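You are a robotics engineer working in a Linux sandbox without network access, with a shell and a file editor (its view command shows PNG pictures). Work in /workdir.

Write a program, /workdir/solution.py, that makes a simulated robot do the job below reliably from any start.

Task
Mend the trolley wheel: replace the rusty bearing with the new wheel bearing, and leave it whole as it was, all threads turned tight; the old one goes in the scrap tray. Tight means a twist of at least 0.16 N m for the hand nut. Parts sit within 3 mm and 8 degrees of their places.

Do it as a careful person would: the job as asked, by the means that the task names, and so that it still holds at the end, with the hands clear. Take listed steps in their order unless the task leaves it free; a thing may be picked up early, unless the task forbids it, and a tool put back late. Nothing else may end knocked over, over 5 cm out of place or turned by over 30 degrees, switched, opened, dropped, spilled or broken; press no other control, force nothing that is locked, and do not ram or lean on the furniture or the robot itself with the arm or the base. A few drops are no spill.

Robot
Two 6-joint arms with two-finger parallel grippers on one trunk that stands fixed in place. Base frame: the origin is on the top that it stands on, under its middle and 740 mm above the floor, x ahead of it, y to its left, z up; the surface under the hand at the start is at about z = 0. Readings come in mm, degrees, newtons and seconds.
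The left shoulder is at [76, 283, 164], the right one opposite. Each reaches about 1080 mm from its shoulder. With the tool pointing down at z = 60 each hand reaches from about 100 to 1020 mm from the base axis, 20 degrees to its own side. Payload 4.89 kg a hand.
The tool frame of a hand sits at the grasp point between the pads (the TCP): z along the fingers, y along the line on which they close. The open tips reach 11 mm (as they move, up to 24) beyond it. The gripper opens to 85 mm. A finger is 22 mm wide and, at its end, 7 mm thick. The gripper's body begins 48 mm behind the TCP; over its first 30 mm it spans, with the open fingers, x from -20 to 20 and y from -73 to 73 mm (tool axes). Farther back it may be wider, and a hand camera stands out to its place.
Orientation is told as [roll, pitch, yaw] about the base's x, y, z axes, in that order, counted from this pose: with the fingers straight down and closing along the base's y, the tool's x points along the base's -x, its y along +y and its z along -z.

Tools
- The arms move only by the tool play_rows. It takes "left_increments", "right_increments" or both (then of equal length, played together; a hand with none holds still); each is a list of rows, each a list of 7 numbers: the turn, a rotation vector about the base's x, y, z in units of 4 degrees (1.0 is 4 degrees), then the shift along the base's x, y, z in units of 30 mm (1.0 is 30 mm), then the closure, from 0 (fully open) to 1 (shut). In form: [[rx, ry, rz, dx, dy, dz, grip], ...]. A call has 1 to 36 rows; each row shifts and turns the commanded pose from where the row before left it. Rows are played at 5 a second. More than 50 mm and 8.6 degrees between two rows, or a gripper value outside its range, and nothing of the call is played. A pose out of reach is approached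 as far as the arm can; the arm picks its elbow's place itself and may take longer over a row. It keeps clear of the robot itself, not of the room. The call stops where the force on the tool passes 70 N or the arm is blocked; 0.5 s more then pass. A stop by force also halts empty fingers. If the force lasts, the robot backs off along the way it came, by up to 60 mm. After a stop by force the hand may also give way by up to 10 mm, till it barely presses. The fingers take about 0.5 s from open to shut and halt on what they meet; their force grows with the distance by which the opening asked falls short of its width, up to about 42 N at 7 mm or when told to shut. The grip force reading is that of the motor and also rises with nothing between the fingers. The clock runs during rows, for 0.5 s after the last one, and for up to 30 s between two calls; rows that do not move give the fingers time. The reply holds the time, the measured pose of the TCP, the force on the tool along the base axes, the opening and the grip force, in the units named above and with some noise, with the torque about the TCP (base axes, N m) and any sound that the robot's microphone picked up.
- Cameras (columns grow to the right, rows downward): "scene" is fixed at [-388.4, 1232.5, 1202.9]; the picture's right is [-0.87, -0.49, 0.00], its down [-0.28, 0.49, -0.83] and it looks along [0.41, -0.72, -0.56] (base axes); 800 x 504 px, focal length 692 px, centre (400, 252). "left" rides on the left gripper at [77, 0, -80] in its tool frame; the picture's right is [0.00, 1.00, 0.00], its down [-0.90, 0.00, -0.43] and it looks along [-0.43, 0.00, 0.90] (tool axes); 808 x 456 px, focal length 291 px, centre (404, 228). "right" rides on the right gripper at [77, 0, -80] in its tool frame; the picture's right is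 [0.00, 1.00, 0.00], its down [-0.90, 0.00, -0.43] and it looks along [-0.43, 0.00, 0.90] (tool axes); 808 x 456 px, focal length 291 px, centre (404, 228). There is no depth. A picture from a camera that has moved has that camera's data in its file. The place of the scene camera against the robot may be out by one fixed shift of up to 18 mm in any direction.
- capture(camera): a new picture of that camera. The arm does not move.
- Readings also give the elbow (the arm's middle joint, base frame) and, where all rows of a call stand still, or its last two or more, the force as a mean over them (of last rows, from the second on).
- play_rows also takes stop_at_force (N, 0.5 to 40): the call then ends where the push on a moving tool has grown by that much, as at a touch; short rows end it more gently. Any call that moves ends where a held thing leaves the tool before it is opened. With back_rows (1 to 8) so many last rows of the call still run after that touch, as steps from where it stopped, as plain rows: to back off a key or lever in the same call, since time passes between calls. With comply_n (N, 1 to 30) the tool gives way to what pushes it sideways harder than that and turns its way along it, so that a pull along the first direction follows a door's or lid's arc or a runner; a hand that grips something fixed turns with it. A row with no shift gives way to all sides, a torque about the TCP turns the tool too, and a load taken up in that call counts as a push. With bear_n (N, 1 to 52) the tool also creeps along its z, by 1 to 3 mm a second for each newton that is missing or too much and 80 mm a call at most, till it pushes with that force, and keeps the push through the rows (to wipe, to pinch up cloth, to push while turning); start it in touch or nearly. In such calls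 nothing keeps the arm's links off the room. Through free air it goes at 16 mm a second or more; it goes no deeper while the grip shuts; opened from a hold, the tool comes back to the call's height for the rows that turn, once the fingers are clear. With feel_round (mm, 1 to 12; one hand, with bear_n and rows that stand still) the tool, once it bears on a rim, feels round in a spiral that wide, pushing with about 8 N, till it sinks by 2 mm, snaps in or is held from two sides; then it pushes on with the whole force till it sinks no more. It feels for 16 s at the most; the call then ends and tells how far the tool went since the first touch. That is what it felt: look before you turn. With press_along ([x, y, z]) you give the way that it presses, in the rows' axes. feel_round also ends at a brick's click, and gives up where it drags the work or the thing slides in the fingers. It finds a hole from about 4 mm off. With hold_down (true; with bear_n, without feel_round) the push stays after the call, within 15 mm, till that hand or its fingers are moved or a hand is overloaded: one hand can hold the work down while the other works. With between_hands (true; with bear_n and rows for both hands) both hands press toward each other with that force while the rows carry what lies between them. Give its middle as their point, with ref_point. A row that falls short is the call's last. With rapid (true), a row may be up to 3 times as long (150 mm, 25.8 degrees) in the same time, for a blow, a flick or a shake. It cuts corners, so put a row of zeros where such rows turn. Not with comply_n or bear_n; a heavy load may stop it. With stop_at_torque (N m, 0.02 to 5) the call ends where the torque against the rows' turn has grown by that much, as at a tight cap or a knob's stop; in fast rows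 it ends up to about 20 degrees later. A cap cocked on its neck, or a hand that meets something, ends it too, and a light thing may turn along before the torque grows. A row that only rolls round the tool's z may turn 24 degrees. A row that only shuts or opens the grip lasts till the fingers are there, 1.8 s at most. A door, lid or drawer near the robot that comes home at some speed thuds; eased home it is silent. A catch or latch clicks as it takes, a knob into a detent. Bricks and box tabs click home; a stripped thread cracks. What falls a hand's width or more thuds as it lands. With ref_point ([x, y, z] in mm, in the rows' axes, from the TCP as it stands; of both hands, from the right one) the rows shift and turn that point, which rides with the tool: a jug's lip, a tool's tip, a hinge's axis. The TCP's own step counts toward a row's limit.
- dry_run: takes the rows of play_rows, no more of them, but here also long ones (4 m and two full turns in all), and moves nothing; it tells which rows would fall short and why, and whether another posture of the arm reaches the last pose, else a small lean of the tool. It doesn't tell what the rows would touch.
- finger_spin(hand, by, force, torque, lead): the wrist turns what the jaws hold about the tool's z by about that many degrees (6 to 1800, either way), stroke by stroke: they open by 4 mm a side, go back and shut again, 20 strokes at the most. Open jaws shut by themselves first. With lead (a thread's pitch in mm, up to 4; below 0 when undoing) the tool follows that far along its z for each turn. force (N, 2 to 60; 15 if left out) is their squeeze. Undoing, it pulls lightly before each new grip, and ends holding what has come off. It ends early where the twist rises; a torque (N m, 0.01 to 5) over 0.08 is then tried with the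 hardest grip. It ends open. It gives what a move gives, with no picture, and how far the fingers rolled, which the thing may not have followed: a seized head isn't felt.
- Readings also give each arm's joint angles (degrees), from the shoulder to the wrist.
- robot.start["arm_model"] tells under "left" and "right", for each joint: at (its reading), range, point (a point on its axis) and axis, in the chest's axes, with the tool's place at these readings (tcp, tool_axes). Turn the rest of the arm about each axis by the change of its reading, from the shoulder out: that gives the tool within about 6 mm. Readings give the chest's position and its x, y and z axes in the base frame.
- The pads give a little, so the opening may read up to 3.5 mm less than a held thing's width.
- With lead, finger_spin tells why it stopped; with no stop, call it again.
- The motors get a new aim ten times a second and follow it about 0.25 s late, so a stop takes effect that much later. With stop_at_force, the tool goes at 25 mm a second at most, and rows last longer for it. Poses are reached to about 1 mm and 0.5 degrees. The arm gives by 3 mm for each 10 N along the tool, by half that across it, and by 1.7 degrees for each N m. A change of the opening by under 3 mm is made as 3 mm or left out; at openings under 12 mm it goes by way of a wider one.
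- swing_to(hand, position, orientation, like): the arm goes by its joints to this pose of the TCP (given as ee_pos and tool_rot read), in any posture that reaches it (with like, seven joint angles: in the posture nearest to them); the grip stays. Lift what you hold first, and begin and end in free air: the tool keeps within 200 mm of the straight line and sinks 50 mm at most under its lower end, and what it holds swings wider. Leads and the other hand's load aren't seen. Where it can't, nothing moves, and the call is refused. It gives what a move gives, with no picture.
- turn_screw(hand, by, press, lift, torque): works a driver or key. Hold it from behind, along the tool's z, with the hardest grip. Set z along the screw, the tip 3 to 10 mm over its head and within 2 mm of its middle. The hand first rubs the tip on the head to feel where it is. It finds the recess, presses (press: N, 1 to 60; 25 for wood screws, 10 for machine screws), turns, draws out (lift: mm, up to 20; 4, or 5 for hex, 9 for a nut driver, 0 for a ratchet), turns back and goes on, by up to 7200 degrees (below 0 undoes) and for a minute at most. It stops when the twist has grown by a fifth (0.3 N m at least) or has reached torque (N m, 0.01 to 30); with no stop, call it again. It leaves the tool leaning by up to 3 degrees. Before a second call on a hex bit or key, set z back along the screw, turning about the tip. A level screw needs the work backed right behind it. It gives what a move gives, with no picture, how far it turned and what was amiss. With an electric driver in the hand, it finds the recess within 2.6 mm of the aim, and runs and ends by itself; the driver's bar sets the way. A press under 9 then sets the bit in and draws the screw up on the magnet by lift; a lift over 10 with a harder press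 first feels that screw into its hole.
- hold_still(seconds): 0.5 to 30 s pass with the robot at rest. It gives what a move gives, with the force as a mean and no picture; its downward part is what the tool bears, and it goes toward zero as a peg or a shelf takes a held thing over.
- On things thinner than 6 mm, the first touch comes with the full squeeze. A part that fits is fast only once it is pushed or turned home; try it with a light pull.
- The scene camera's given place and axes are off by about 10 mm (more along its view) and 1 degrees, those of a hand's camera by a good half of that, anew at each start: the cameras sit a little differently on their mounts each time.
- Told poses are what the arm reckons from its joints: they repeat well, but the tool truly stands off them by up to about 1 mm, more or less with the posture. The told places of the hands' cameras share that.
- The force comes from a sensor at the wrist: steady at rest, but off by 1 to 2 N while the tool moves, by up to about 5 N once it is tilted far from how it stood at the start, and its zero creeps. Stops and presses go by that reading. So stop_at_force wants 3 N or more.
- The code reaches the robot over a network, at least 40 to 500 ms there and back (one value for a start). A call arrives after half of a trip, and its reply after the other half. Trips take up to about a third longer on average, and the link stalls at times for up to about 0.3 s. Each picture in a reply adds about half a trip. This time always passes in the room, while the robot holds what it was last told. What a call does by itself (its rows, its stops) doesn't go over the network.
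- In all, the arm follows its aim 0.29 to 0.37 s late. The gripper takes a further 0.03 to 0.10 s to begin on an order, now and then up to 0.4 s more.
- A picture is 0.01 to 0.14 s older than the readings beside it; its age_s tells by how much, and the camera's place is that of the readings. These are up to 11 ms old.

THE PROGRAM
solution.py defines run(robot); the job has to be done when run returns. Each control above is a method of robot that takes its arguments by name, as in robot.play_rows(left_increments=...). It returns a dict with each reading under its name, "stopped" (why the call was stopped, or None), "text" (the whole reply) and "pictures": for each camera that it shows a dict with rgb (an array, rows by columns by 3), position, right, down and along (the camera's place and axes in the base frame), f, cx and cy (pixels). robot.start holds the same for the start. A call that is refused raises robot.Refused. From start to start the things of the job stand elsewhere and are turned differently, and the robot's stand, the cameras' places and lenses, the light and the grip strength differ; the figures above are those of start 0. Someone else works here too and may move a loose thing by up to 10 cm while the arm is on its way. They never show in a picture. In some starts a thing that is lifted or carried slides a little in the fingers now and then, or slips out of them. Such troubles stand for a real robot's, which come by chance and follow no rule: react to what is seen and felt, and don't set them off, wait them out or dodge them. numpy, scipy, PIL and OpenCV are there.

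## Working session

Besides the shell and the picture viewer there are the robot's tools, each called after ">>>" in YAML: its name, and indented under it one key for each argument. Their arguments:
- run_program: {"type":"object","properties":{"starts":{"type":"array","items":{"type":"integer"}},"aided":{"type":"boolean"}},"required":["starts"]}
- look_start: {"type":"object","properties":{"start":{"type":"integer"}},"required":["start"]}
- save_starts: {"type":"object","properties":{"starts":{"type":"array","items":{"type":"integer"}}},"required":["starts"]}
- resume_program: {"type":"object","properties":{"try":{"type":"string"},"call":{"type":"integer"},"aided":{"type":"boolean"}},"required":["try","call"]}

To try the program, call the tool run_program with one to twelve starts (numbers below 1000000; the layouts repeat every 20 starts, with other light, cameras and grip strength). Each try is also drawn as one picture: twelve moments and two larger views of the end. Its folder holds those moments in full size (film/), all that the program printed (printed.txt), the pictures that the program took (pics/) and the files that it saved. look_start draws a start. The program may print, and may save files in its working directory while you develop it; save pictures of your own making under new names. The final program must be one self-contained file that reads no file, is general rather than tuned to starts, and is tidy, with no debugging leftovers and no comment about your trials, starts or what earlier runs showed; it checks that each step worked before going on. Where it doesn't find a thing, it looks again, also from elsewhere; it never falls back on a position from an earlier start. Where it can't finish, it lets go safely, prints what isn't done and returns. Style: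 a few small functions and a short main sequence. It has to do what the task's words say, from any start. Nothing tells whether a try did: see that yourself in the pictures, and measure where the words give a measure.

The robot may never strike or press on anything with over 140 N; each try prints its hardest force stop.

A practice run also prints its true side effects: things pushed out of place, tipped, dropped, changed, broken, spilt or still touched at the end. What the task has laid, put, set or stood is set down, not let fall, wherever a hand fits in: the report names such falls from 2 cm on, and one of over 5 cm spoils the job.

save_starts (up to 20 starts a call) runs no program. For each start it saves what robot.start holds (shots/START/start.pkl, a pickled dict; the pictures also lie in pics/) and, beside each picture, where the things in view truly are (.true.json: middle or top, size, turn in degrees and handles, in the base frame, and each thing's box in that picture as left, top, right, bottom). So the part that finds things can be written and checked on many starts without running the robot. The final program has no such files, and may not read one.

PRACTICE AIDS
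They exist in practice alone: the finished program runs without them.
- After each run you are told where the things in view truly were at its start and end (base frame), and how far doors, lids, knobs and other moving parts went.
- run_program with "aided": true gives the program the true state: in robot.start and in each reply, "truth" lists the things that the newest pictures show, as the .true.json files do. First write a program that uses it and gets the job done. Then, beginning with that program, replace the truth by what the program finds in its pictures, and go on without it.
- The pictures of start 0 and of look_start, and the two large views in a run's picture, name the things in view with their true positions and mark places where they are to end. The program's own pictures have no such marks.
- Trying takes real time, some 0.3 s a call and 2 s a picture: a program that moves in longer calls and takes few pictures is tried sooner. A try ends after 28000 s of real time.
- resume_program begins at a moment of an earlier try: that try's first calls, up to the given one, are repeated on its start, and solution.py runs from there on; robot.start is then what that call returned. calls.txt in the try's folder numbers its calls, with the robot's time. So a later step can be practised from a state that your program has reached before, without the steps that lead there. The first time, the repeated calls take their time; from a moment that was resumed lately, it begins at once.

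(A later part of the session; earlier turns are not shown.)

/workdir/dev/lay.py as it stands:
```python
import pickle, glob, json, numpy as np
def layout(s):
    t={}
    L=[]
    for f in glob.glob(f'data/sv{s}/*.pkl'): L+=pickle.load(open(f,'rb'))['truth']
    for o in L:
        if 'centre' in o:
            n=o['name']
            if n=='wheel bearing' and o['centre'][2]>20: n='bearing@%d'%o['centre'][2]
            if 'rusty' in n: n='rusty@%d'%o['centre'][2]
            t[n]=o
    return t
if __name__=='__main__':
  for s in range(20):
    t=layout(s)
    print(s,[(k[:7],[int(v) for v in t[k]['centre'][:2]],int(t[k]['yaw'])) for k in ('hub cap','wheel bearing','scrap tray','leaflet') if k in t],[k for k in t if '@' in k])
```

```bash
cd /workdir; ls; wc -l src/* dev/hook.py; cat src/1_head.py src/2_vision.py
```

```text
__pycache__
data
dev
pics
runs
shots
solution.py
src
start0
  112 src/1_head.py
  162 src/2_vision.py
  164 src/3_hand.py
  329 src/4_job.py
   75 dev/hook.py
  842 total
"""Mend the trolley wheel: strip the axle, scrap the rusty bearing, build up again with the new one.

The right arm does the work and sees with its own camera. Lengths are in mm, angles in degrees.
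A pose is (x, y, z, pitch, yaw) of the TCP.
"""
from dataclasses import dataclass, replace

import cv2
import numpy as np
from scipy.optimize import least_squares
from scipy.spatial.transform import Rotation

AXLE_TOP = 157
THREAD_PITCH = 1.75
TRAY_SIZE = (130, 100, 30)
TRAY_FLOOR = 4
LEAFLET_SIZE = (193, 420, 265)
LEAFLET_SLOPE = 2.0
LEAN = -33  # the pitch at which the palm passes beside the axle
STROKE = 166  # the wrist joint turns the nut from this far on one side to as far on the other
TIGHT = 0.24  # N m, well above the least twist that counts
UP = np.array([0, 0, 1.0, 0, 0])


class Trouble(Exception):
    """A step did not work."""


@dataclass(eq=False)
class Part:
    """A round part. Heights count from its underside."""
    name: str
    radius: float
    height: float
    seat: float  # of its underside on the axle
    width: float  # between the pads
    hold: float  # height of the fingertips on it
    faces: tuple  # (radius, height, colour) of rings that it shows from above
    edges: tuple  # (radius, height) of circles that it shows from above
    pitch: float = 0  # of the hand that takes it along the axle
    ahead: float = 0  # of its axis at the fingertips, along the tool's x


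CAP = Part('hub cap', 14, 20, 145.5, 28, 3, ((4, 18, 'red'), (11, 14, 'red')), ((13.7, 12),))
NUT = Part('hand nut', 20, 15, 128, 39.5, 2.5, ((10, 15, 'grey'), (16, 15, 'grey')), ((6.5, 15), (19.7, 15)))
COLLAR = Part('axle collar', 13, 9, 118, 26, 2, ((10, 9, 'grey'),), ((6.7, 9), (13, 9)))
GUARD = Part('thread guard', 28, 11, 107, 56, 1.5, ((11, 11, 'yellow'), (24, 6, 'yellow')),
             ((6.7, 11), (28, 6)))
TOP_BEARING = Part('upper bearing', 19, 19, 88, 38, 13, ((11.5, 19, 'blue'), (16.5, 19, 'grey')),
                   ((6.5, 19), (9, 19), (14, 19), (19, 19)))
WHEEL = Part('wheel', 62.5, 54, 45, 44, 46.5, ((44, 35, 'dark'), (55, 41, 'grey')), ((49.7, 41.2),))
SPACER = Part('spacer', 11, 32, 56, 22, 16, ((9, 32, 'yellow'), (8, 16, 'yellow')), ((6.7, 32), (11, 32)),
              LEAN, 4)
NEW_BEARING = Part('new bearing', 19, 19, 37, 29, 12, ((10.3, 19, 'blue'), (16, 8, 'thing')),
                   ((6.5, 19), (8.5, 19), (12, 19), (14.4, 19)), LEAN, 7)
OLD_BEARING = replace(NEW_BEARING, name='rusty bearing', faces=((13, 19, 'rust'), (16, 8, 'rust')))


# Geometry

def ring(radius, height, count=18):
    turn = np.linspace(0, 2 * np.pi, count, endpoint=False)
    return np.stack([radius * np.cos(turn), radius * np.sin(turn), np.full(count, height)], -1)


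def lattice(*axes):
    """Every combination of the values given for each axis, one to a row."""
    return np.stack(np.meshgrid(*axes, indexing='ij'), -1).reshape(-1, len(axes)).astype(float)


def around(centre, reach, step):
    offsets = np.arange(-reach, reach + step / 2, step)
    return lattice(offsets, offsets) + centre


def placed(points, places):
    """The points of a model at each place (x, y) or (x, y, yaw)."""
    yaw = np.radians(places[:, 2:3]) if places.shape[1] > 2 else np.zeros((len(places), 1))
    x, y, z = points.T
    return np.stack([places[:, :1] + x * np.cos(yaw) - y * np.sin(yaw),
                     places[:, 1:2] + x * np.sin(yaw) + y * np.cos(yaw), z + 0 * yaw], -1)


def local(points, place):
    """The x and y of points in the axes of a thing at (x, y, yaw)."""
    x, y, yaw = points[..., 0] - place[0], points[..., 1] - place[1], np.radians(place[2])
    return x * np.cos(yaw) + y * np.sin(yaw), y * np.cos(yaw) - x * np.sin(yaw)


def attitude(pitch, yaw, roll=0):
    """The tool's axes in the base frame."""
    return Rotation.from_euler('xyz', [roll, pitch, yaw], degrees=True) * Rotation.from_rotvec([0, np.pi, 0])


def fingertip(width):
    """How far the fingertips reach beyond the TCP at this opening."""
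    return np.sqrt(57.5 ** 2 - (width / 2 - 5.5) ** 2) - 33


def finger_points(width, side):
    """Points on one finger and its linkage, in the tool frame."""
    tip, inner = fingertip(width), width / 2
    sections = [(tip, 11, inner, inner + 7), (tip - 18, 11, inner, inner + 10),
                (tip - 36, 13, inner, inner + 16), (tip - 50, 19, inner, inner + 32), (-48, 20, 0, 73)]
    return np.vstack([lattice([-x, 0, x], side * np.linspace(near, far, 3), [z]) for z, x, near, far in sections])


def grasp(part, xy, underside, pitch, yaw):
    """The pose in which the hand holds a part that stands at xy."""
    tips = attitude(pitch, yaw).apply([part.ahead if pitch else 0, 0, fingertip(part.width)])
    return np.r_[np.r_[xy, underside + part.hold] - tips, pitch, yaw]


# Seeing

class View:
    """One picture of the hand's camera. mount is the camera's shift and turn on its holder."""

    def __init__(self, picture, fingers, mount):
        self.picture, self.fingers, self.mount = picture, fingers, mount
        self.rgb = cv2.GaussianBlur(picture['rgb'].astype(np.float32), (0, 0), 0.8)
        r, g, b = np.moveaxis(self.rgb, -1, 0)
        log_r, log_g, log_b = np.log([r + 8, g + 8, b + 8])
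        green, warm, light = log_g - 0.6 * log_r - 0.4 * log_b, log_r - log_b, self.rgb.mean(-1)
        sample = (green > 0.08) & (abs(warm - 0.13) < 0.25) & (light > 45)
        tint, level = (np.median(warm[sample]), np.median(light[sample])) if sample.any() else (0.13, 100)
        masks = {'table': (green > 0.075) & (abs(warm - tint) < 0.17) & (light > 0.3 * level),
                 'red': log_r - log_g > 0.62,
                 'yellow': (log_g - log_b > 0.55) & (log_r - log_g < 0.45),
                 'rust': (log_r - log_g > 0.2) & (log_g - log_b > 0.25),
                 'blue': warm - tint < -0.2,
                 'dark': light < 0.45 * level}
        masks['thing'] = ~masks['table']
        masks['not red'] = ~masks['red']
        masks['grey'] = masks['thing'] & ~masks['dark'] & (abs(warm - tint) < 0.3)
        self.masks = {name: mask.astype(np.float32) for name, mask in masks.items()}
        self.strength = {'red': r - np.maximum(g, b), 'yellow': np.minimum(r, g) - b, 'dark': level - light}

    def pixels(self, points):
        picture = self.picture
        axes = np.array([picture['right'], picture['down'], picture['along']]).T
        turn = Rotation.from_rotvec(self.mount[3:], degrees=True).as_matrix()
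        ray = (points - picture['position'] - axes @ self.mount[:3]) @ (axes @ turn)
        return ray[..., :2] / np.maximum(ray[..., 2:], 1) * picture['f'] + [picture['cx'], picture['cy']]

    def cover(self, points):
        """The mask of the convex hull of points."""
        mask = np.zeros(self.rgb.shape[:2], np.uint8)
        cv2.fillConvexPoly(mask, cv2.convexHull(self.pixels(points).round().astype(np.int32)), 1)
        return mask > 0

    def colour(self, name, points):
        """For each point 1 if it has this colour, 0 if not, and NaN if it is out of sight."""
        hidden = self.cover(self.fingers[0]) | self.cover(self.fingers[1])
        image = np.pad(np.where(hidden, np.nan, self.masks[name]), 1, constant_values=np.nan)
        u, v = np.moveaxis(self.pixels(points).round().astype(int) + 1, -1, 0)
        return image[v.clip(0, image.shape[0] - 1), u.clip(0, image.shape[1] - 1)]

    def shade(self, points):
        """The picture's colour at each of a table of points."""
        return cv2.remap(self.rgb, self.pixels(points).astype(np.float32), None, cv2.INTER_LINEAR)


def likeness(views, probes, places):
    """From 0 to 1, how well each place shows the colours that the (points, colour) probes call for."""
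    score = np.ones(len(places))
    for points, name in probes:
        seen = np.hstack([view.colour(name, placed(points, places)) for view in views])
        score *= np.nansum(seen, 1) / np.maximum(np.isfinite(seen).sum(1), 0.7 * len(points))
    return score


def best_place(views, probes, places):
    """The middle of the places that fit best, and how well they do."""
    score = likeness(views, probes, places)
    near = np.linalg.norm(places - places[score.argmax()], axis=1) < 10
    return places[near & (score >= 0.95 * score.max())].mean(0), score.max()


def part_probes(part, underside=0, far=False):
    """The colours of a standing part. From far off a bearing's seal is too thin to show its blue."""
    probes = [(ring(radius, underside + height), 'thing' if far and name == 'blue' else name)
              for radius, height, name in part.faces]
    if underside == 0:
        probes.append((ring(part.radius + 0.4 * part.height + 3, part.height / 2), 'table'))
    return probes


def edge_contrast(view, part, put):
    """How sharply the part's circles show for each of the placings that put makes of model points."""
    contrast = 0
    for radius, height in part.edges:
        inside, outside = (view.shade(put(ring(radius + side, height, 36))) for side in (-0.6, 0.6))
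        contrast = contrast + np.sqrt(np.linalg.norm(outside - inside, axis=-1)).mean(1)
    return contrast / len(part.edges)


def centre_of(view, part, guess, underside=0):
    """The part's axis to a fraction of a millimetre, from the edges near a guess."""
    for reach, step in ((4, 0.5), (0.5, 0.1)):
        places = around(guess, reach, step)
        guess = places[edge_contrast(view, part, lambda p: placed(p + [0, 0, underside], places)).argmax()]
    return guess


def find_axle(views):
    probes = [(ring(9, 160), 'red'), (ring(25, 113), 'yellow'), (ring(44, 82), 'dark'), (ring(55, 86), 'grey')]
    places = lattice(np.arange(100, 520, 3), np.arange(-300, 300, 3))
    return max((best_place([view], probes, places) for view in views), key=lambda found: found[1])


def find_bracket(views, axle):
    """The (x, y, yaw) of the bracket under the axle, from its two clamps."""
    probes = [(lattice([-6, 6], [-84, -76, 76, 84], [20]), 'thing'), (lattice([-30, 30], [-85, 85], [10]), 'table')]
    return best_place(views, probes, lattice(axle[:1], axle[1:], np.arange(-90, 90, 3)))[0]


def find_tray(views, places):
    """The tray's (x, y, yaw) among rough places, and how well it fits."""
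    def rim(grow):
        x, y, z = TRAY_SIZE[0] / 2 + grow, TRAY_SIZE[1] / 2 + grow, TRAY_SIZE[2]
        along = np.linspace(-0.85, 0.85, 6)
        return np.vstack([lattice(along * x, [-y, y], [z]), lattice([-x, x], along * y, [z])])

    xy, _ = best_place(views, [(ring(42, 30), 'red'), (ring(92, 15), 'not red')], places)
    places = lattice(*(value + np.arange(-24, 25, 3) for value in xy), np.arange(0, 180, 4))
    return best_place(views, [(rim(-5), 'red'), (rim(-15), 'red'), (rim(8), 'not red')], places)


def find_leaflet(views, axle):
    """The (x, y, yaw) of the middle of the leaflet's front edge, and how well it fits."""
    half, across = LEAFLET_SIZE[1] / 2, np.linspace(-200, 200, 14)
    rise = lattice([10, 30, 50], [-1, 1], [0])
    rise[:, 2] = rise[:, 0] * LEAFLET_SLOPE
    probes = [(lattice([4], across, [4 * LEAFLET_SLOPE]), 'thing'), (lattice([-7], across, [0]), 'table'),
              (rise * [1, half - 10, 1], 'thing'), (lattice([-7, 5], [-half - 14, half + 14], [0]), 'table')]
    places = lattice(axle[0] + np.arange(60, 260, 5), axle[1] + np.arange(-240, 241, 10), np.arange(-18, 19, 2))
    return best_place(views, probes, places)


def reach_of_blob(view, name, points, directions):
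    """How far the patch of colour that lies over the points reaches in each direction of the picture."""
    over, strength = view.cover(points), view.strength[name]
    if not over.any():
        raise Trouble('the wheel is out of sight')
    labels = cv2.connectedComponents((strength > np.percentile(strength[over], 75) / 2).astype(np.uint8))[1]
    label = np.bincount(labels[over], minlength=2)[1:].argmax() + 1
    return (np.argwhere(labels == label)[:, ::-1] @ directions.T).max(0, initial=-1e4) + 0.3


def calibrate(views, mount, axle):
    """Fit the camera's mount, in place, to the outlines of rim, guard and cap. Gives the axle and the misfit."""
    dome = [ring(13.8 * np.cos(t), 158.5 + 8.2 * np.sin(t), 36) for t in np.radians([0, 20, 40, 60, 80])]
    solids = {'dark': ring(49.7, 86.8, 36), 'yellow': np.vstack([ring(28.4, z, 36) for z in (107.8, 113.3)]),
              'red': np.vstack([ring(13.8, 145.9, 36)] + dome)}
    outlines = []
    for view in views:
        foot, top = view.pixels(np.array([[*axle, 88], [*axle, 166]]))
        for name, points in solids.items():
            directions = ring(1, 0)[:, :2]
            if name != 'red':
                directions = directions[directions @ (top - foot) < 0.1 * np.linalg.norm(top - foot)]
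            outlines.append((view, points, directions, reach_of_blob(view, name, points + [*axle, 0], directions)))

    def misfit(x):
        mount[:] = x[:6]
        return np.concatenate([(view.pixels(points + [*x[6:], 0]) @ directions.T).max(0) - reach
                               for view, points, directions, reach in outlines] + [x[:3] / 5, x[3:6] * 2])

    x = np.r_[mount, axle]
    for loss in ('soft_l1', 'cauchy'):
        x = least_squares(misfit, x, loss=loss, f_scale=0.7).x
    return x[6:], np.median(abs(misfit(x)))
```

```bash
cd /workdir; cat src/3_hand.py
```

```text
# Moving

def steps(route, stride=40):
    """The poses along a route, near enough to one another for rows."""
    poses = []
    for start, end in zip(route, route[1:]):
        count = max(np.linalg.norm((end - start)[:3]) / stride, np.linalg.norm((end - start)[3:]) / 7.5, 1)
        poses.extend(np.linspace(start, end, int(np.ceil(count)) + 1)[1:])
    return poses


class Hand:
    """The right hand and its camera."""

    def __init__(self, robot):
        self.robot = robot
        self.opening = 85
        self.mount = np.zeros(6)
        self.note(robot.start)
        self.lens = self.turn.inv().apply(robot.start['pictures']['right']['position'] - self.pose[:3])

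    def note(self, reply):
        roll, pitch, yaw = reply['right_tool_rot']
        pan, self.wrist = reply['right_joint angles'][0], reply['right_joint angles'][6]
        yaw += 360 * round((pan - self.wrist - yaw) / 360)
        self.pose = np.r_[reply['right_ee_pos'], pitch, yaw]
        self.turn = attitude(pitch, yaw, roll)
        self.width = reply['right_gripper_width']
        self.twist = abs(reply['right_torque'][2])
        self.text = reply['text']

    def play(self, rows, **options):
        """Play rows of turn (degrees) and shift (mm). True if they were stopped short."""
        rows = [[*map(float, np.divide(row, [4, 4, 4, 30, 30, 30])), 1 - self.opening / 85] for row in rows]
        for first in range(0, len(rows), 36):
            reply = self.robot.play_rows(right_increments=rows[first:first + 36], **options)
            self.note(reply)
            if reply['stopped']:
                return True
        return False

    def rows(self, poses):
        turns = [self.turn] + [attitude(*pose[3:]) for pose in poses]
        shifts = np.diff([self.pose] + list(poses), axis=0)[:, :3]
        return [np.r_[(b * a.inv()).as_rotvec(degrees=True), shift] for a, b, shift in zip(turns, turns[1:], shifts)]

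    def can_reach(self, route):
        poses = [pose for a, b in zip([self.pose] + route, route) for pose in np.linspace(a, b, 6)[1:]]
        rows = [[*map(float, row / [4, 4, 4, 30, 30, 30]), 1 - self.opening / 85] for row in self.rows(poses)]
        try:
            return 'every row is in reach' in self.robot.dry_run(right_increments=rows)['text']
        except self.robot.Refused:
            return False

    def feel_to(self, pose, force):
        """Go slowly toward a pose. True if a push of this force ended the move."""
        return self.play(self.rows(steps([self.pose, pose])), stop_at_force=force)

    def move(self, pose):
        stopped = self.play(self.rows(steps([self.pose, pose], 30)) + [np.zeros(6)] * 2)
        if stopped or np.linalg.norm(self.pose - pose) > 6:
            raise Trouble('the hand was stopped on its way')

    def roll(self, degrees, rise=0.0, stride=23.5, **options):
        count = int(abs(degrees) // stride) + 1
        return self.play([np.array([0, 0, degrees, 0, 0, rise]) / count] * count, **options)

    def open_to(self, width):
        self.opening = float(np.clip(width, 0, 85))
        self.play([np.zeros(6)])

    def holds(self, part):
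        return self.opening < part.width and -4.5 < self.width - part.width < 2.5

    def close_on(self, part):
        self.open_to(part.width - 10)
        if not self.holds(part):
            raise Trouble(f'the fingers did not get the {part.name}')

    def look(self):
        picture = dict(self.robot.capture(camera='right')['pictures']['right'])
        picture['position'] = self.pose[:3] + self.turn.apply(self.lens)
        fingers = [self.turn.apply(finger_points(self.width, side)) + self.pose[:3] for side in (-1, 1)]
        return View(picture, fingers, self.mount)


def arm_points(pose, width, shoulder):
    """Points of fingers, gripper, camera and wrist in the base frame, and the radius round each."""
    fingers = np.vstack([finger_points(width, side) for side in (-1, 1)])
    body = np.vstack([lattice([-30, 0, 30], [-35, 0, 35], [-88, -120, -150]),
                      lattice([45, 65, 85], [-15, 15], [-80, -105]), lattice([-12, 12], [-63, -30, 0, 30, 63], [-62])])
    turn = attitude(*pose[3:])
    along = turn.apply([0, 0, 1])
    wrist = pose[:3] - 242 * along
    out = wrist[:2] - shoulder
    pan = np.arctan2(out[1], out[0]) - np.arcsin(min(1, 133 / np.linalg.norm(out)))
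    across = np.array([-np.sin(pan), np.cos(pan), 0])
    link = np.cross(along, across)
    inner = wrist - 100 * link / np.linalg.norm(link)
    housings = [wrist + 60 * along, wrist, inner, inner - 65 * across, inner - 130 * across]
    return (np.vstack([turn.apply(np.vstack([fingers, body])) + pose[:3], housings]),
            np.repeat([0, 12, 50], [len(fingers), len(body), len(housings)]))


class Bench:
    """What stands where."""

    def __init__(self, views, axle):
        self.axle = axle
        self.bracket = find_bracket(views, axle)
        self.leaflet, fit = find_leaflet(views, axle)
        if fit < 0.3:
            self.leaflet = None
        self.tray = None
        self.stack = [OLD_BEARING, SPACER, WHEEL, TOP_BEARING, GUARD, COLLAR, NUT, CAP]
        self.lying = {}
        columns = np.arange(-60, 760, 4), np.arange(-600, 400, 4)
        self.cells = lattice(*columns)
        bare = sum(view.colour('table', np.c_[self.cells, np.zeros(len(self.cells))]) == 1 for view in views) > 0
        bare = cv2.medianBlur(bare.reshape(len(columns[0]), -1).astype(np.uint8), 3)
        self.room = 4 * cv2.distanceTransform(np.pad(bare, 1), cv2.DIST_L2, 5)[1:-1, 1:-1].ravel()
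        self.far_edge = self.cells[self.room > 8, 0].max() + 8

    def height(self, points, margin, but=None):
        """The top of whatever is within margin of each point; but is a lying part, or the stack, to leave out."""
        def box(place, x, y):
            along, across = local(points, place)
            return np.maximum(abs(along) - x, abs(across) - y)

        discs = [(xy, part.radius, part.height) for part, xy in self.lying.items() if part is not but]
        if but is not self.stack:
            discs += [(self.axle, part.radius, part.seat + part.height) for part in self.stack]
            discs += [(self.axle, 28, 37), (self.axle, 12, AXLE_TOP)]
        tops = [top * (np.linalg.norm(points[:, :2] - xy, axis=1) < radius + margin) for xy, radius, top in discs]
        tops.append(32 * (np.minimum(box(self.bracket, 42, 62), box(self.bracket, 16, 95)) < margin))
        tops.append(700 * (points[:, 0] + margin > self.far_edge))
        if self.tray is not None:
            wall = box(self.tray, TRAY_SIZE[0] / 2 - 3, TRAY_SIZE[1] / 2 - 3)
            tops.append(np.where(abs(wall) < margin + 3, TRAY_SIZE[2], TRAY_FLOOR * (wall < 0)))
        if self.leaflet is not None:
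            depth, across = local(points, self.leaflet)
            slope = ((depth + margin + 5) * LEAFLET_SLOPE).clip(0, LEAFLET_SIZE[2])
            tops.append(slope * (abs(across) < LEAFLET_SIZE[1] / 2 + 10 + margin) * (depth < LEAFLET_SIZE[0] + margin))
        return np.max(tops, 0)

    def free_spots(self, part):
        """Spots on the bare table for a part, the roomiest and nearest first."""
        room = self.room.copy()
        for other, xy in self.lying.items():
            if other is not part:
                spare = 25 if other.pitch or other is WHEEL else 0
                room = np.minimum(room, np.linalg.norm(self.cells - xy, axis=1) - other.radius - spare)
        room = np.minimum(room, np.linalg.norm(self.cells - self.axle, axis=1) - 90)
        along, across = local(self.cells, self.tray)
        room = np.minimum(room, np.hypot((abs(along) - TRAY_SIZE[0] / 2).clip(0),
                                         (abs(across) - TRAY_SIZE[1] / 2).clip(0)))
        room -= part.radius
        score = np.where(room > 15, np.minimum(room, 55) - 0.06 * np.linalg.norm(self.cells - self.axle, axis=1), -1e3)
        while score.max() > -1e3:
            spot = self.cells[score.argmax()]
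            score[np.linalg.norm(self.cells - spot, axis=1) < 25] = -1e3
            yield spot
```

```bash
cd /workdir; cat src/4_job.py; cat dev/hook.py dev/build.sh dev/off.py
```

```text
# Handling

class Job:
    """The hand at the bench."""

    def __init__(self, robot):
        self.robot = robot
        self.hand = Hand(robot)
        self.bench = None
        self.load = None  # the part in the fingers
        self.shoulders = [np.array(robot.start['arm_model'][side]['point'][0][:2]) for side in ('right', 'left')]

    def headroom(self, pose, width, margin, but=None):
        """How far hand and load are above whatever is within margin of them."""
        points, radii = arm_points(pose, width, self.shoulders[0])
        if self.load and but is None:
            middle = pose[:3] - grasp(self.load, [0, 0], 0, self.load_pitch, pose[4])[:3]
            points = np.vstack([points, ring(self.load.radius, 0) + middle])
            radii = np.pad(radii, (0, len(points) - len(radii)))
        return (points[:, 2] - radii - self.bench.height(points, radii + margin, but)).min()

    def grasps(self, part, xy, underside, pitches, but):
        """The poses for holding a part at xy in which the open hand is clear, the best first."""
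        ranked = []
        for rank, pitch in enumerate(pitches):
            for yaw in range(-165, 226, 15):
                pose = grasp(part, xy, underside, pitch, yaw)
                wrist = (pose[:3] - attitude(pitch, yaw).apply([0, 0, 242]))[:2]
                clear = sum(self.headroom(pose, part.width + 14, margin, but) > 0 for margin in (4, 12, 24))
                if clear and np.linalg.norm(wrist - self.shoulders[0]) > 250:
                    ranked.append((400 * rank - 100 * clear + abs(yaw - (90 if pitch else 0)), pose))
        return [pose for _, pose in sorted(ranked, key=lambda entry: entry[0])]

    def route(self, goal, beyond):
        """A way up, across and down to the goal from which the hand can also go on beyond it, or None."""
        start, middle = self.hand.pose, np.r_[self.shoulders[0] + [300, 300], 0]
        for via in ([], [np.r_[middle, start[3:]], np.r_[middle, goal[3:]]]):
            flat = [pose * (1 - UP) for pose in (start, *via, goal)]
            height = max(15 - self.headroom(pose, max(self.hand.width, self.hand.opening), 25) for pose in steps(flat))
            if not via and np.linalg.norm(flat[0] - flat[1]) < 8:
                height = 0
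            route = [pose + max(height, start[2], goal[2]) * UP for pose in flat] + [goal]
            if self.hand.can_reach(route + [beyond]):
                return route
        return None

    def go(self, goals, above=0):
        """Bring the hand so far above the first of the goals that it can reach. Gives that goal, or None."""
        for goal in goals:
            route = self.route(goal + above * UP, goal)
            if route:
                for pose in route:
                    if np.linalg.norm(pose - self.hand.pose) > 1.5:
                        self.hand.move(pose)
                return goal
        return None

    def survey(self):
        """Pictures of the whole table from high up."""
        views = []
        self.hand.open_to(85)
        self.hand.move(np.r_[self.hand.pose[:2], 420, self.hand.pose[3:]])
        for x, y, pitch in ((380, -280, 0), (350, -280, 25), (300, 0, 25), (380, 120, 0)):
            self.hand.move(np.array([x, y, 420, pitch, 0]))
            views.append(self.hand.look())
        return views

    def get_bearings(self):
        """Find the axle, set the camera right by looking at the wheel from several sides, and map the table."""
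        views = self.survey()
        axle, fit = find_axle(views)
        if fit < 0.35:
            raise Trouble('the wheel is not to be seen')
        close = []
        for offset in ((0, 0, 270, 0, 0), (0, 0, 200, 0, 0), (0, -90, 210, 0, 0), (0, -30, 210, LEAN, 75),
                       (0, 0, 200, 0, 160), (0, 0, 270, 0, 160)):
            pose = np.r_[axle, 0, 0, 0] + offset
            if self.hand.can_reach([pose]):
                self.hand.move(pose)
                close.append(self.hand.look())
        axle, misfit = calibrate(close, self.hand.mount, axle)
        if misfit > 1 or len(close) < 4:
            raise Trouble('the wheel does not look as it should')
        self.bench = Bench(views + close, axle)
        if not self.spot_tray(views, self.bench.cells[::4]):
            raise Trouble('the scrap tray is not to be seen')
        if not self.spot_part(NEW_BEARING, views + close, self.bench.cells, far=True):
            self.search(NEW_BEARING)

    def spot_tray(self, views, places):
        tray, fit = find_tray(views, places)
        if fit > 0.5:
            self.bench.tray = tray
        return fit > 0.5

    def spot_part(self, part, views, places, far=False):
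        """Note where the part stands, if one of the views shows it at one of the places."""
        others = [(xy, other.radius) for other, xy in self.bench.lying.items() if other is not part]
        for xy, radius in others + [(self.bench.axle, 40)]:
            places = places[np.linalg.norm(places - xy, axis=1) > radius]
        probes = part_probes(part, far=far)
        (xy, fit), view = max(((best_place([view], probes, places), view) for view in views), key=lambda f: f[0][1])
        if fit > 0.55:
            self.bench.lying[part] = xy if far else centre_of(view, part, xy)
        return fit > 0.55

    def search(self, part):
        if not self.spot_part(part, self.survey(), self.bench.cells, far=True):
            raise Trouble(f'the {part.name} is not to be seen')

    def take(self, part, pose):
        """Close the fingers on the part in this pose, coming down from above."""
        self.hand.move(pose + 22 * UP)
        if self.hand.feel_to(pose, 4) and self.hand.pose[2] > pose[2] + 2.5:
            raise Trouble(f'something is in the way of the fingers at the {part.name}')
        self.hand.close_on(part)
        self.load, self.load_pitch = part, pose[3]

    def let_go(self):
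        self.hand.open_to(self.load.width + 14)
        self.load = None

    def pick_up(self, part, pitches):
        """Look at a part on the table, wherever it is by now, and grip it. False if no such pitch gets at it."""
        for _ in range(5):
            self.hand.open_to(part.width + 14)
            expected = self.bench.lying[part]
            pose = self.go(self.grasps(part, expected, 0, pitches, part), above=65)
            if pose is None:
                return False
            if not self.spot_part(part, [self.hand.look()], around(expected, 120, 2)):
                self.search(part)
            elif np.linalg.norm(self.bench.lying[part] - expected) < 5:
                self.take(part, grasp(part, self.bench.lying[part], 0, *pose[3:]))
                del self.bench.lying[part]
                self.hand.move(self.hand.pose + 15 * UP)
                return True
        raise Trouble(f'the {part.name} is not where it was seen')

    def lower(self, pose):
        """Lower the load till it stands, near this pose, and let go. False if it met something higher up."""
        self.hand.feel_to(pose - 12 * UP, 3)
        if not self.hand.holds(self.load):
            raise Trouble(f'the {self.load.name} has left the fingers')
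        if self.hand.pose[2] > pose[2] + 8:
            return False
        self.let_go()
        self.hand.move(self.hand.pose + 65 * UP)
        return True

    def park(self):
        """Stand the load on a free spot of the table."""
        part = self.load
        for spot in self.bench.free_spots(part):
            if min(np.linalg.norm(spot - self.shoulders, axis=1)) < 330 or np.linalg.norm(spot) < 150:
                continue
            pose = self.go(self.grasps(part, spot, 0, [self.load_pitch], part)[:4], above=20)
            if pose is not None and self.lower(pose):
                self.bench.lying[part] = spot
                if not self.spot_part(part, [self.hand.look()], around(spot, 30, 2)):
                    raise Trouble(f'the {part.name} does not stand where it was put')
                return
        raise Trouble(f'there is no room for the {part.name}')

    def scrap(self):
        """Set the load down in the middle of the tray."""
        for _ in range(4):
            expected = self.bench.tray
            pose = self.go(self.grasps(self.load, expected[:2], TRAY_FLOOR, [self.load_pitch], self.load), above=110)
            if pose is None:
                raise Trouble('the scrap tray is out of reach')
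            self.spot_tray([self.hand.look()], around(expected[:2], 130, 8))
            if np.linalg.norm((self.bench.tray - expected)[:2]) < 8:
                self.hand.move(pose + 35 * UP)
                if self.lower(pose):
                    self.hand.look()
                    return
        raise Trouble('the scrap tray is not where it was seen')

    def over_axle(self, part, above):
        pose = self.go(self.grasps(part, self.bench.axle, part.seat, [part.pitch], self.bench.stack), above)
        if pose is None:
            raise Trouble('the axle is out of reach')
        return pose

    def regrip_nut(self, pose, wrist):
        """Open, turn the wrist joint back to this angle and grip the nut again at the pose's place."""
        self.hand.open_to(NUT.width + 12)
        self.hand.roll(self.hand.wrist - wrist)
        self.hand.move(np.r_[pose[:4], self.hand.pose[4]])
        self.hand.close_on(NUT)

    def unscrew(self, pose):
        """Turn the nut, stroke by stroke, till a light pull lifts it."""
        rise = THREAD_PITCH * 2 * STROKE / 360
        for stroke in range(14):
            self.regrip_nut(pose + min(stroke * rise, 11) * UP, STROKE)
            self.hand.roll(2 * STROKE, rise)
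            if not self.hand.feel_to(self.hand.pose + 7 * UP, 4):
                return
        raise Trouble('the hand nut does not come off')

    def tighten(self, pose):
        """Run the nut down till the twist rises, then turn on in small steps till it is tight."""
        top, turned, small_steps = self.hand.pose[2] - pose[2], 0, 0
        while self.hand.twist < TIGHT:
            if turned > 12 * 360:
                raise Trouble('the hand nut does not get tight')
            if self.hand.wrist > STROKE - 10:
                self.regrip_nut(pose + max(0, top - THREAD_PITCH * turned / 360) * UP, -STROKE)
            before, small_steps = self.hand.wrist, small_steps - 1
            if small_steps > 0:
                self.hand.roll(-2.5)
            elif self.hand.roll(before - STROKE, THREAD_PITCH * (before - STROKE) / 360, 10, stop_at_torque=0.08):
                small_steps, self.hand.twist = 20, 0
            turned += self.hand.wrist - before
        if top - THREAD_PITCH * turned / 360 > 5:
            raise Trouble('the hand nut binds before it is down')

    def take_off(self, part):
        """Draw the top part off the axle."""
        self.hand.open_to(part.width + 14)
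        pose = self.over_axle(part, 22)
        self.take(part, pose)
        if part is NUT:
            self.unscrew(pose)
        clear = np.r_[pose[:2], pose[2] + AXLE_TOP + 10 - part.seat, self.hand.pose[3:]]
        if self.hand.feel_to(clear, 20 if part is CAP else 14):
            raise Trouble(f'the {part.name} does not come off the axle')
        self.bench.stack.remove(part)

    def put_on(self, part):
        """Lower the load down the axle to its seat, fasten it and let go."""
        pose = self.over_axle(part, AXLE_TOP + 7 - part.seat)
        self.hand.look()
        seat = pose[2] + (12 if part is NUT else 0)
        for _ in range(4):
            self.hand.feel_to(np.r_[self.hand.pose[:2], seat - 8, pose[3:]], 16 if part is CAP else 6)
            if self.hand.pose[2] < seat + 3:
                break
            self.hand.play([np.zeros(6)] * 5, bear_n=8, feel_round=4, press_along=[0, 0, -1])
        else:
            raise Trouble(f'the {part.name} does not go down the axle')
        if part is NUT:
            self.tighten(pose)
        self.let_go()
        self.bench.stack.append(part)
        self.hand.move(self.hand.pose + 60 * UP)
        self.hand.look()

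    def fetch(self, part):
        """Grip a lying part as it is to go on the axle, first moving it if it is hemmed in."""
        if not self.pick_up(part, [part.pitch]):
            if not self.pick_up(part, [0, LEAN]):
                raise Trouble(f'the {part.name} is out of reach')
            self.park()
            if not self.pick_up(part, [part.pitch]):
                raise Trouble(f'the {part.name} is out of reach')

    def recover(self, part):
        """After a mishap, get the hand free and find out where the part is."""
        hand, bench = self.hand, self.bench
        if self.load and hand.holds(part):
            raise Trouble('stuck with it')
        self.load = None
        hand.look()
        hand.open_to(part.width + 14)
        hand.move(hand.pose + 70 * UP)
        hand.look()
        if self.go([np.r_[bench.axle, 230, 0, 0]]) is None:
            raise Trouble('the axle is out of reach')
        view = hand.look()
        if part in bench.stack:
            bench.stack.remove(part)
        if likeness([view], part_probes(part, part.seat), bench.axle[None])[0] > 0.35 and part not in bench.lying:
            bench.stack.append(part)
        else:
            self.search(part)


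def strip(job, part):
    if part in job.bench.stack:
        job.take_off(part)
        job.park()


def scrap(job, part):
    if part in job.bench.stack:
        job.take_off(part)
    else:
        job.fetch(part)
    job.scrap()


def refit(job, part):
    if part not in job.bench.stack:
        job.fetch(part)
        job.put_on(part)


def persist(step, job, part):
    for _ in range(4):
        try:
            return step(job, part)
        except Trouble as trouble:
            job.recover(part)
    raise Trouble('too many')


def park_left_arm(robot):
    shift = (np.array([330, 480, 620]) - robot.start['left_ee_pos']) / 30 / 14
    robot.play_rows(left_increments=[[0, 0, 0, *map(float, shift), 0]] * 14)


def run(robot):
    job = Job(robot)
    outer = [CAP, NUT, COLLAR, GUARD, TOP_BEARING, WHEEL, SPACER]
    try:
        park_left_arm(robot)
        job.get_bearings()
        for part in outer:
            persist(strip, job, part)
        persist(scrap, job, OLD_BEARING)
        for part in [NEW_BEARING] + outer[::-1]:
            persist(refit, job, part)
        print('The wheel is mended.')
    except Trouble as trouble:
        print('Not done:', trouble)


# ---- development hook
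import pickle as _pk, re as _re
np.set_printoptions(precision=1, suppress=True, linewidth=200)
_S = {'n': 0, 'depth': 0}
_print = print
_logf = open('log.txt', 'w')
def print(*a):
    _print(*a, file=_logf); _logf.flush()
    if str(a[0]).startswith(('Not done', 'The wheel', 'end t')): _print(*a)
def _wrap(cls, name, after=None):
    f = getattr(cls, name)
    def g(self, *a, **k):
        hand = self if isinstance(self, Hand) else self.hand
        tag = name + '(' + ','.join(x.name if isinstance(x, Part) else str(x) for x in a if isinstance(x, (Part, int, float, np.ndarray)) and np.size(x) < 6) + ')'
        big = name in ('take_off', 'put_on', 'fetch', 'scrap', 'park', 'search', 'recover')
        if big: print('==', tag, 't', _S.get('t'), 'call', _S['n'])
        _S['tag'] = tag if big else _S.get('tag')
        try: r = f(self, *a, **k)
        except Trouble as e:
            if big or name in ('move',): print('  !!', tag, e, hand.pose, hand.width)
            raise
        if after: print('  ', tag, '->', r if not isinstance(r, View) else '', after(self, hand, a))
        return r
    setattr(cls, name, g)
class _Rob:
    def __init__(s, r): s.r = r; s.start = r.start; s.Refused = r.Refused
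    def __getattr__(s, n):
        def call(**k):
            _S['n'] += 1
            r = getattr(s.r, n)(**k); _S['last'] = r
            if 'time' in r: _S['t'] = r['time']; _S['read'] = r
            if n != 'dry_run':
                for l in r['text'].splitlines():
                    if not l.startswith(('time', 'left_', 'right_', 'chest', 'right joints allow', 'left joints allow')) and 'as much as was asked' not in l and n != 'capture': print('      >>', _S['n'], l[:230])
            elif 'every row' not in r['text']: print('      dry:', r['text'][:150].replace('\n', ' '))
            return r
        return call
_look = Hand.look
def _l(self):
    v = _look(self); t = _S['last'].get('truth'); _S['truth'] = t
    _S['gap'] = _S['last']['pictures']['right']['position'] - v.picture['position']; _S.setdefault('gaps', []).append(_S['gap'])
    _pk.dump({'pic': v.picture, 'fingers': v.fingers, 'mount': v.mount.copy(), 'truth': t, 'pose': self.pose, 'turn': self.turn.as_matrix(), 'width': self.width, 'tag': _S.get('tag'), 'n': _S['n']}, open('v%04d.pkl' % _S['n'], 'wb'))
    if t and self.opening < self.width - 3:
        o = min((o for o in t if 'tilt' in o), key=lambda o: np.linalg.norm(o['centre'] - self.pose[:3]))
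        print('      held', _S['n'], o['name'], 'in tool', self.turn.inv().apply(np.array(o['centre']) - self.pose[:3]), 'tilt', o['tilt'], 'w', self.width, 'at', self.pose)
    return v
Hand.look = _l
def _near(job, hand, a):
    if a[0] not in job.bench.lying: return ''
    xy = job.bench.lying[a[0]]
    if not _S.get('truth'): return xy
    o = min((o for o in _S['truth'] if 'tilt' in o), key=lambda o: np.linalg.norm(o['centre'][:2] - xy))
    return xy, o['name'], 'err', xy - o['centre'][:2], o['tilt']
def _gb(job, hand, a):
    b = job.bench
    if _S.get('truth'):
        _S['off'] = np.r_[b.axle - [o for o in _S['truth'] if o['name'] == 'hub cap'][0]['centre'][:2], 0]
    return b.axle, _S.get('off'), 'mount', hand.mount, 'bracket', b.bracket, 'tray', b.tray, 'leaf', b.leaflet, 'edge', b.far_edge
_st = lambda j, h, a: '%s w %s F %s' % (h.pose, h.width, _S['read']['right_ft_force'])
for _n in ('take_off', 'put_on', 'fetch', 'scrap', 'park', 'search', 'recover'):
    if hasattr(Job, _n): _wrap(Job, _n)
_wrap(Job, 'get_bearings', _gb); _wrap(Job, 'spot_part', _near); _wrap(Job, 'spot_tray', lambda j, h, a: j.bench.tray)
_wrap(Hand, 'feel_to', _st); _wrap(Hand, 'close_on', _st); _wrap(Hand, 'move')
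_wrap(Hand, 'roll', lambda j, h, a: 'z %.1f q %.0f T %.2f w %.1f Fz %.1f' % (h.pose[2], h.wrist, h.twist, h.width, _S['read']['right_ft_force'][2]))
_mv = Hand.move
def _m(self, pose):
    _mv(self, pose)
    if self.opening < self.width - 3 and _S.get('truth') and EXTRA_LOOKS: self.look()
Hand.move = _m
EXTRA_LOOKS = True
_run = run
def run(robot):
    _run(_Rob(robot)); print('gap sd', np.std(_S['gaps'], 0).round(2).tolist()); print('end t', _S.get('t'), 'calls', _S['n'])
#!/bin/sh
cd /workdir
cat src/[0-9]_*.py > solution.py
[ "$1" = clean ] || cat dev/hook.py >> solution.py
python3 -m py_compile solution.py && wc -l solution.py
import pickle, sys, time, glob
import numpy as np
sys.path.insert(0,'/workdir/dev')
src=''.join(open(f).read() for f in sorted(glob.glob('/workdir/src/[0-9]_*.py')))
exec(compile(src,'src','exec'))
from lay import layout
DOWN=np.diag([-1.,1,-1])
def mkview(d,mount,w=85):
    R=d['rot']@DOWN
    return View(d['pic'],[finger_points(w,s)@R.T+d['pos'] for s in (-1,1)],mount)
def load(s,n): return pickle.load(open(f'/workdir/data/sv{s}/{n}.pkl','rb'))
np.set_printoptions(precision=2,suppress=True,linewidth=170)
```

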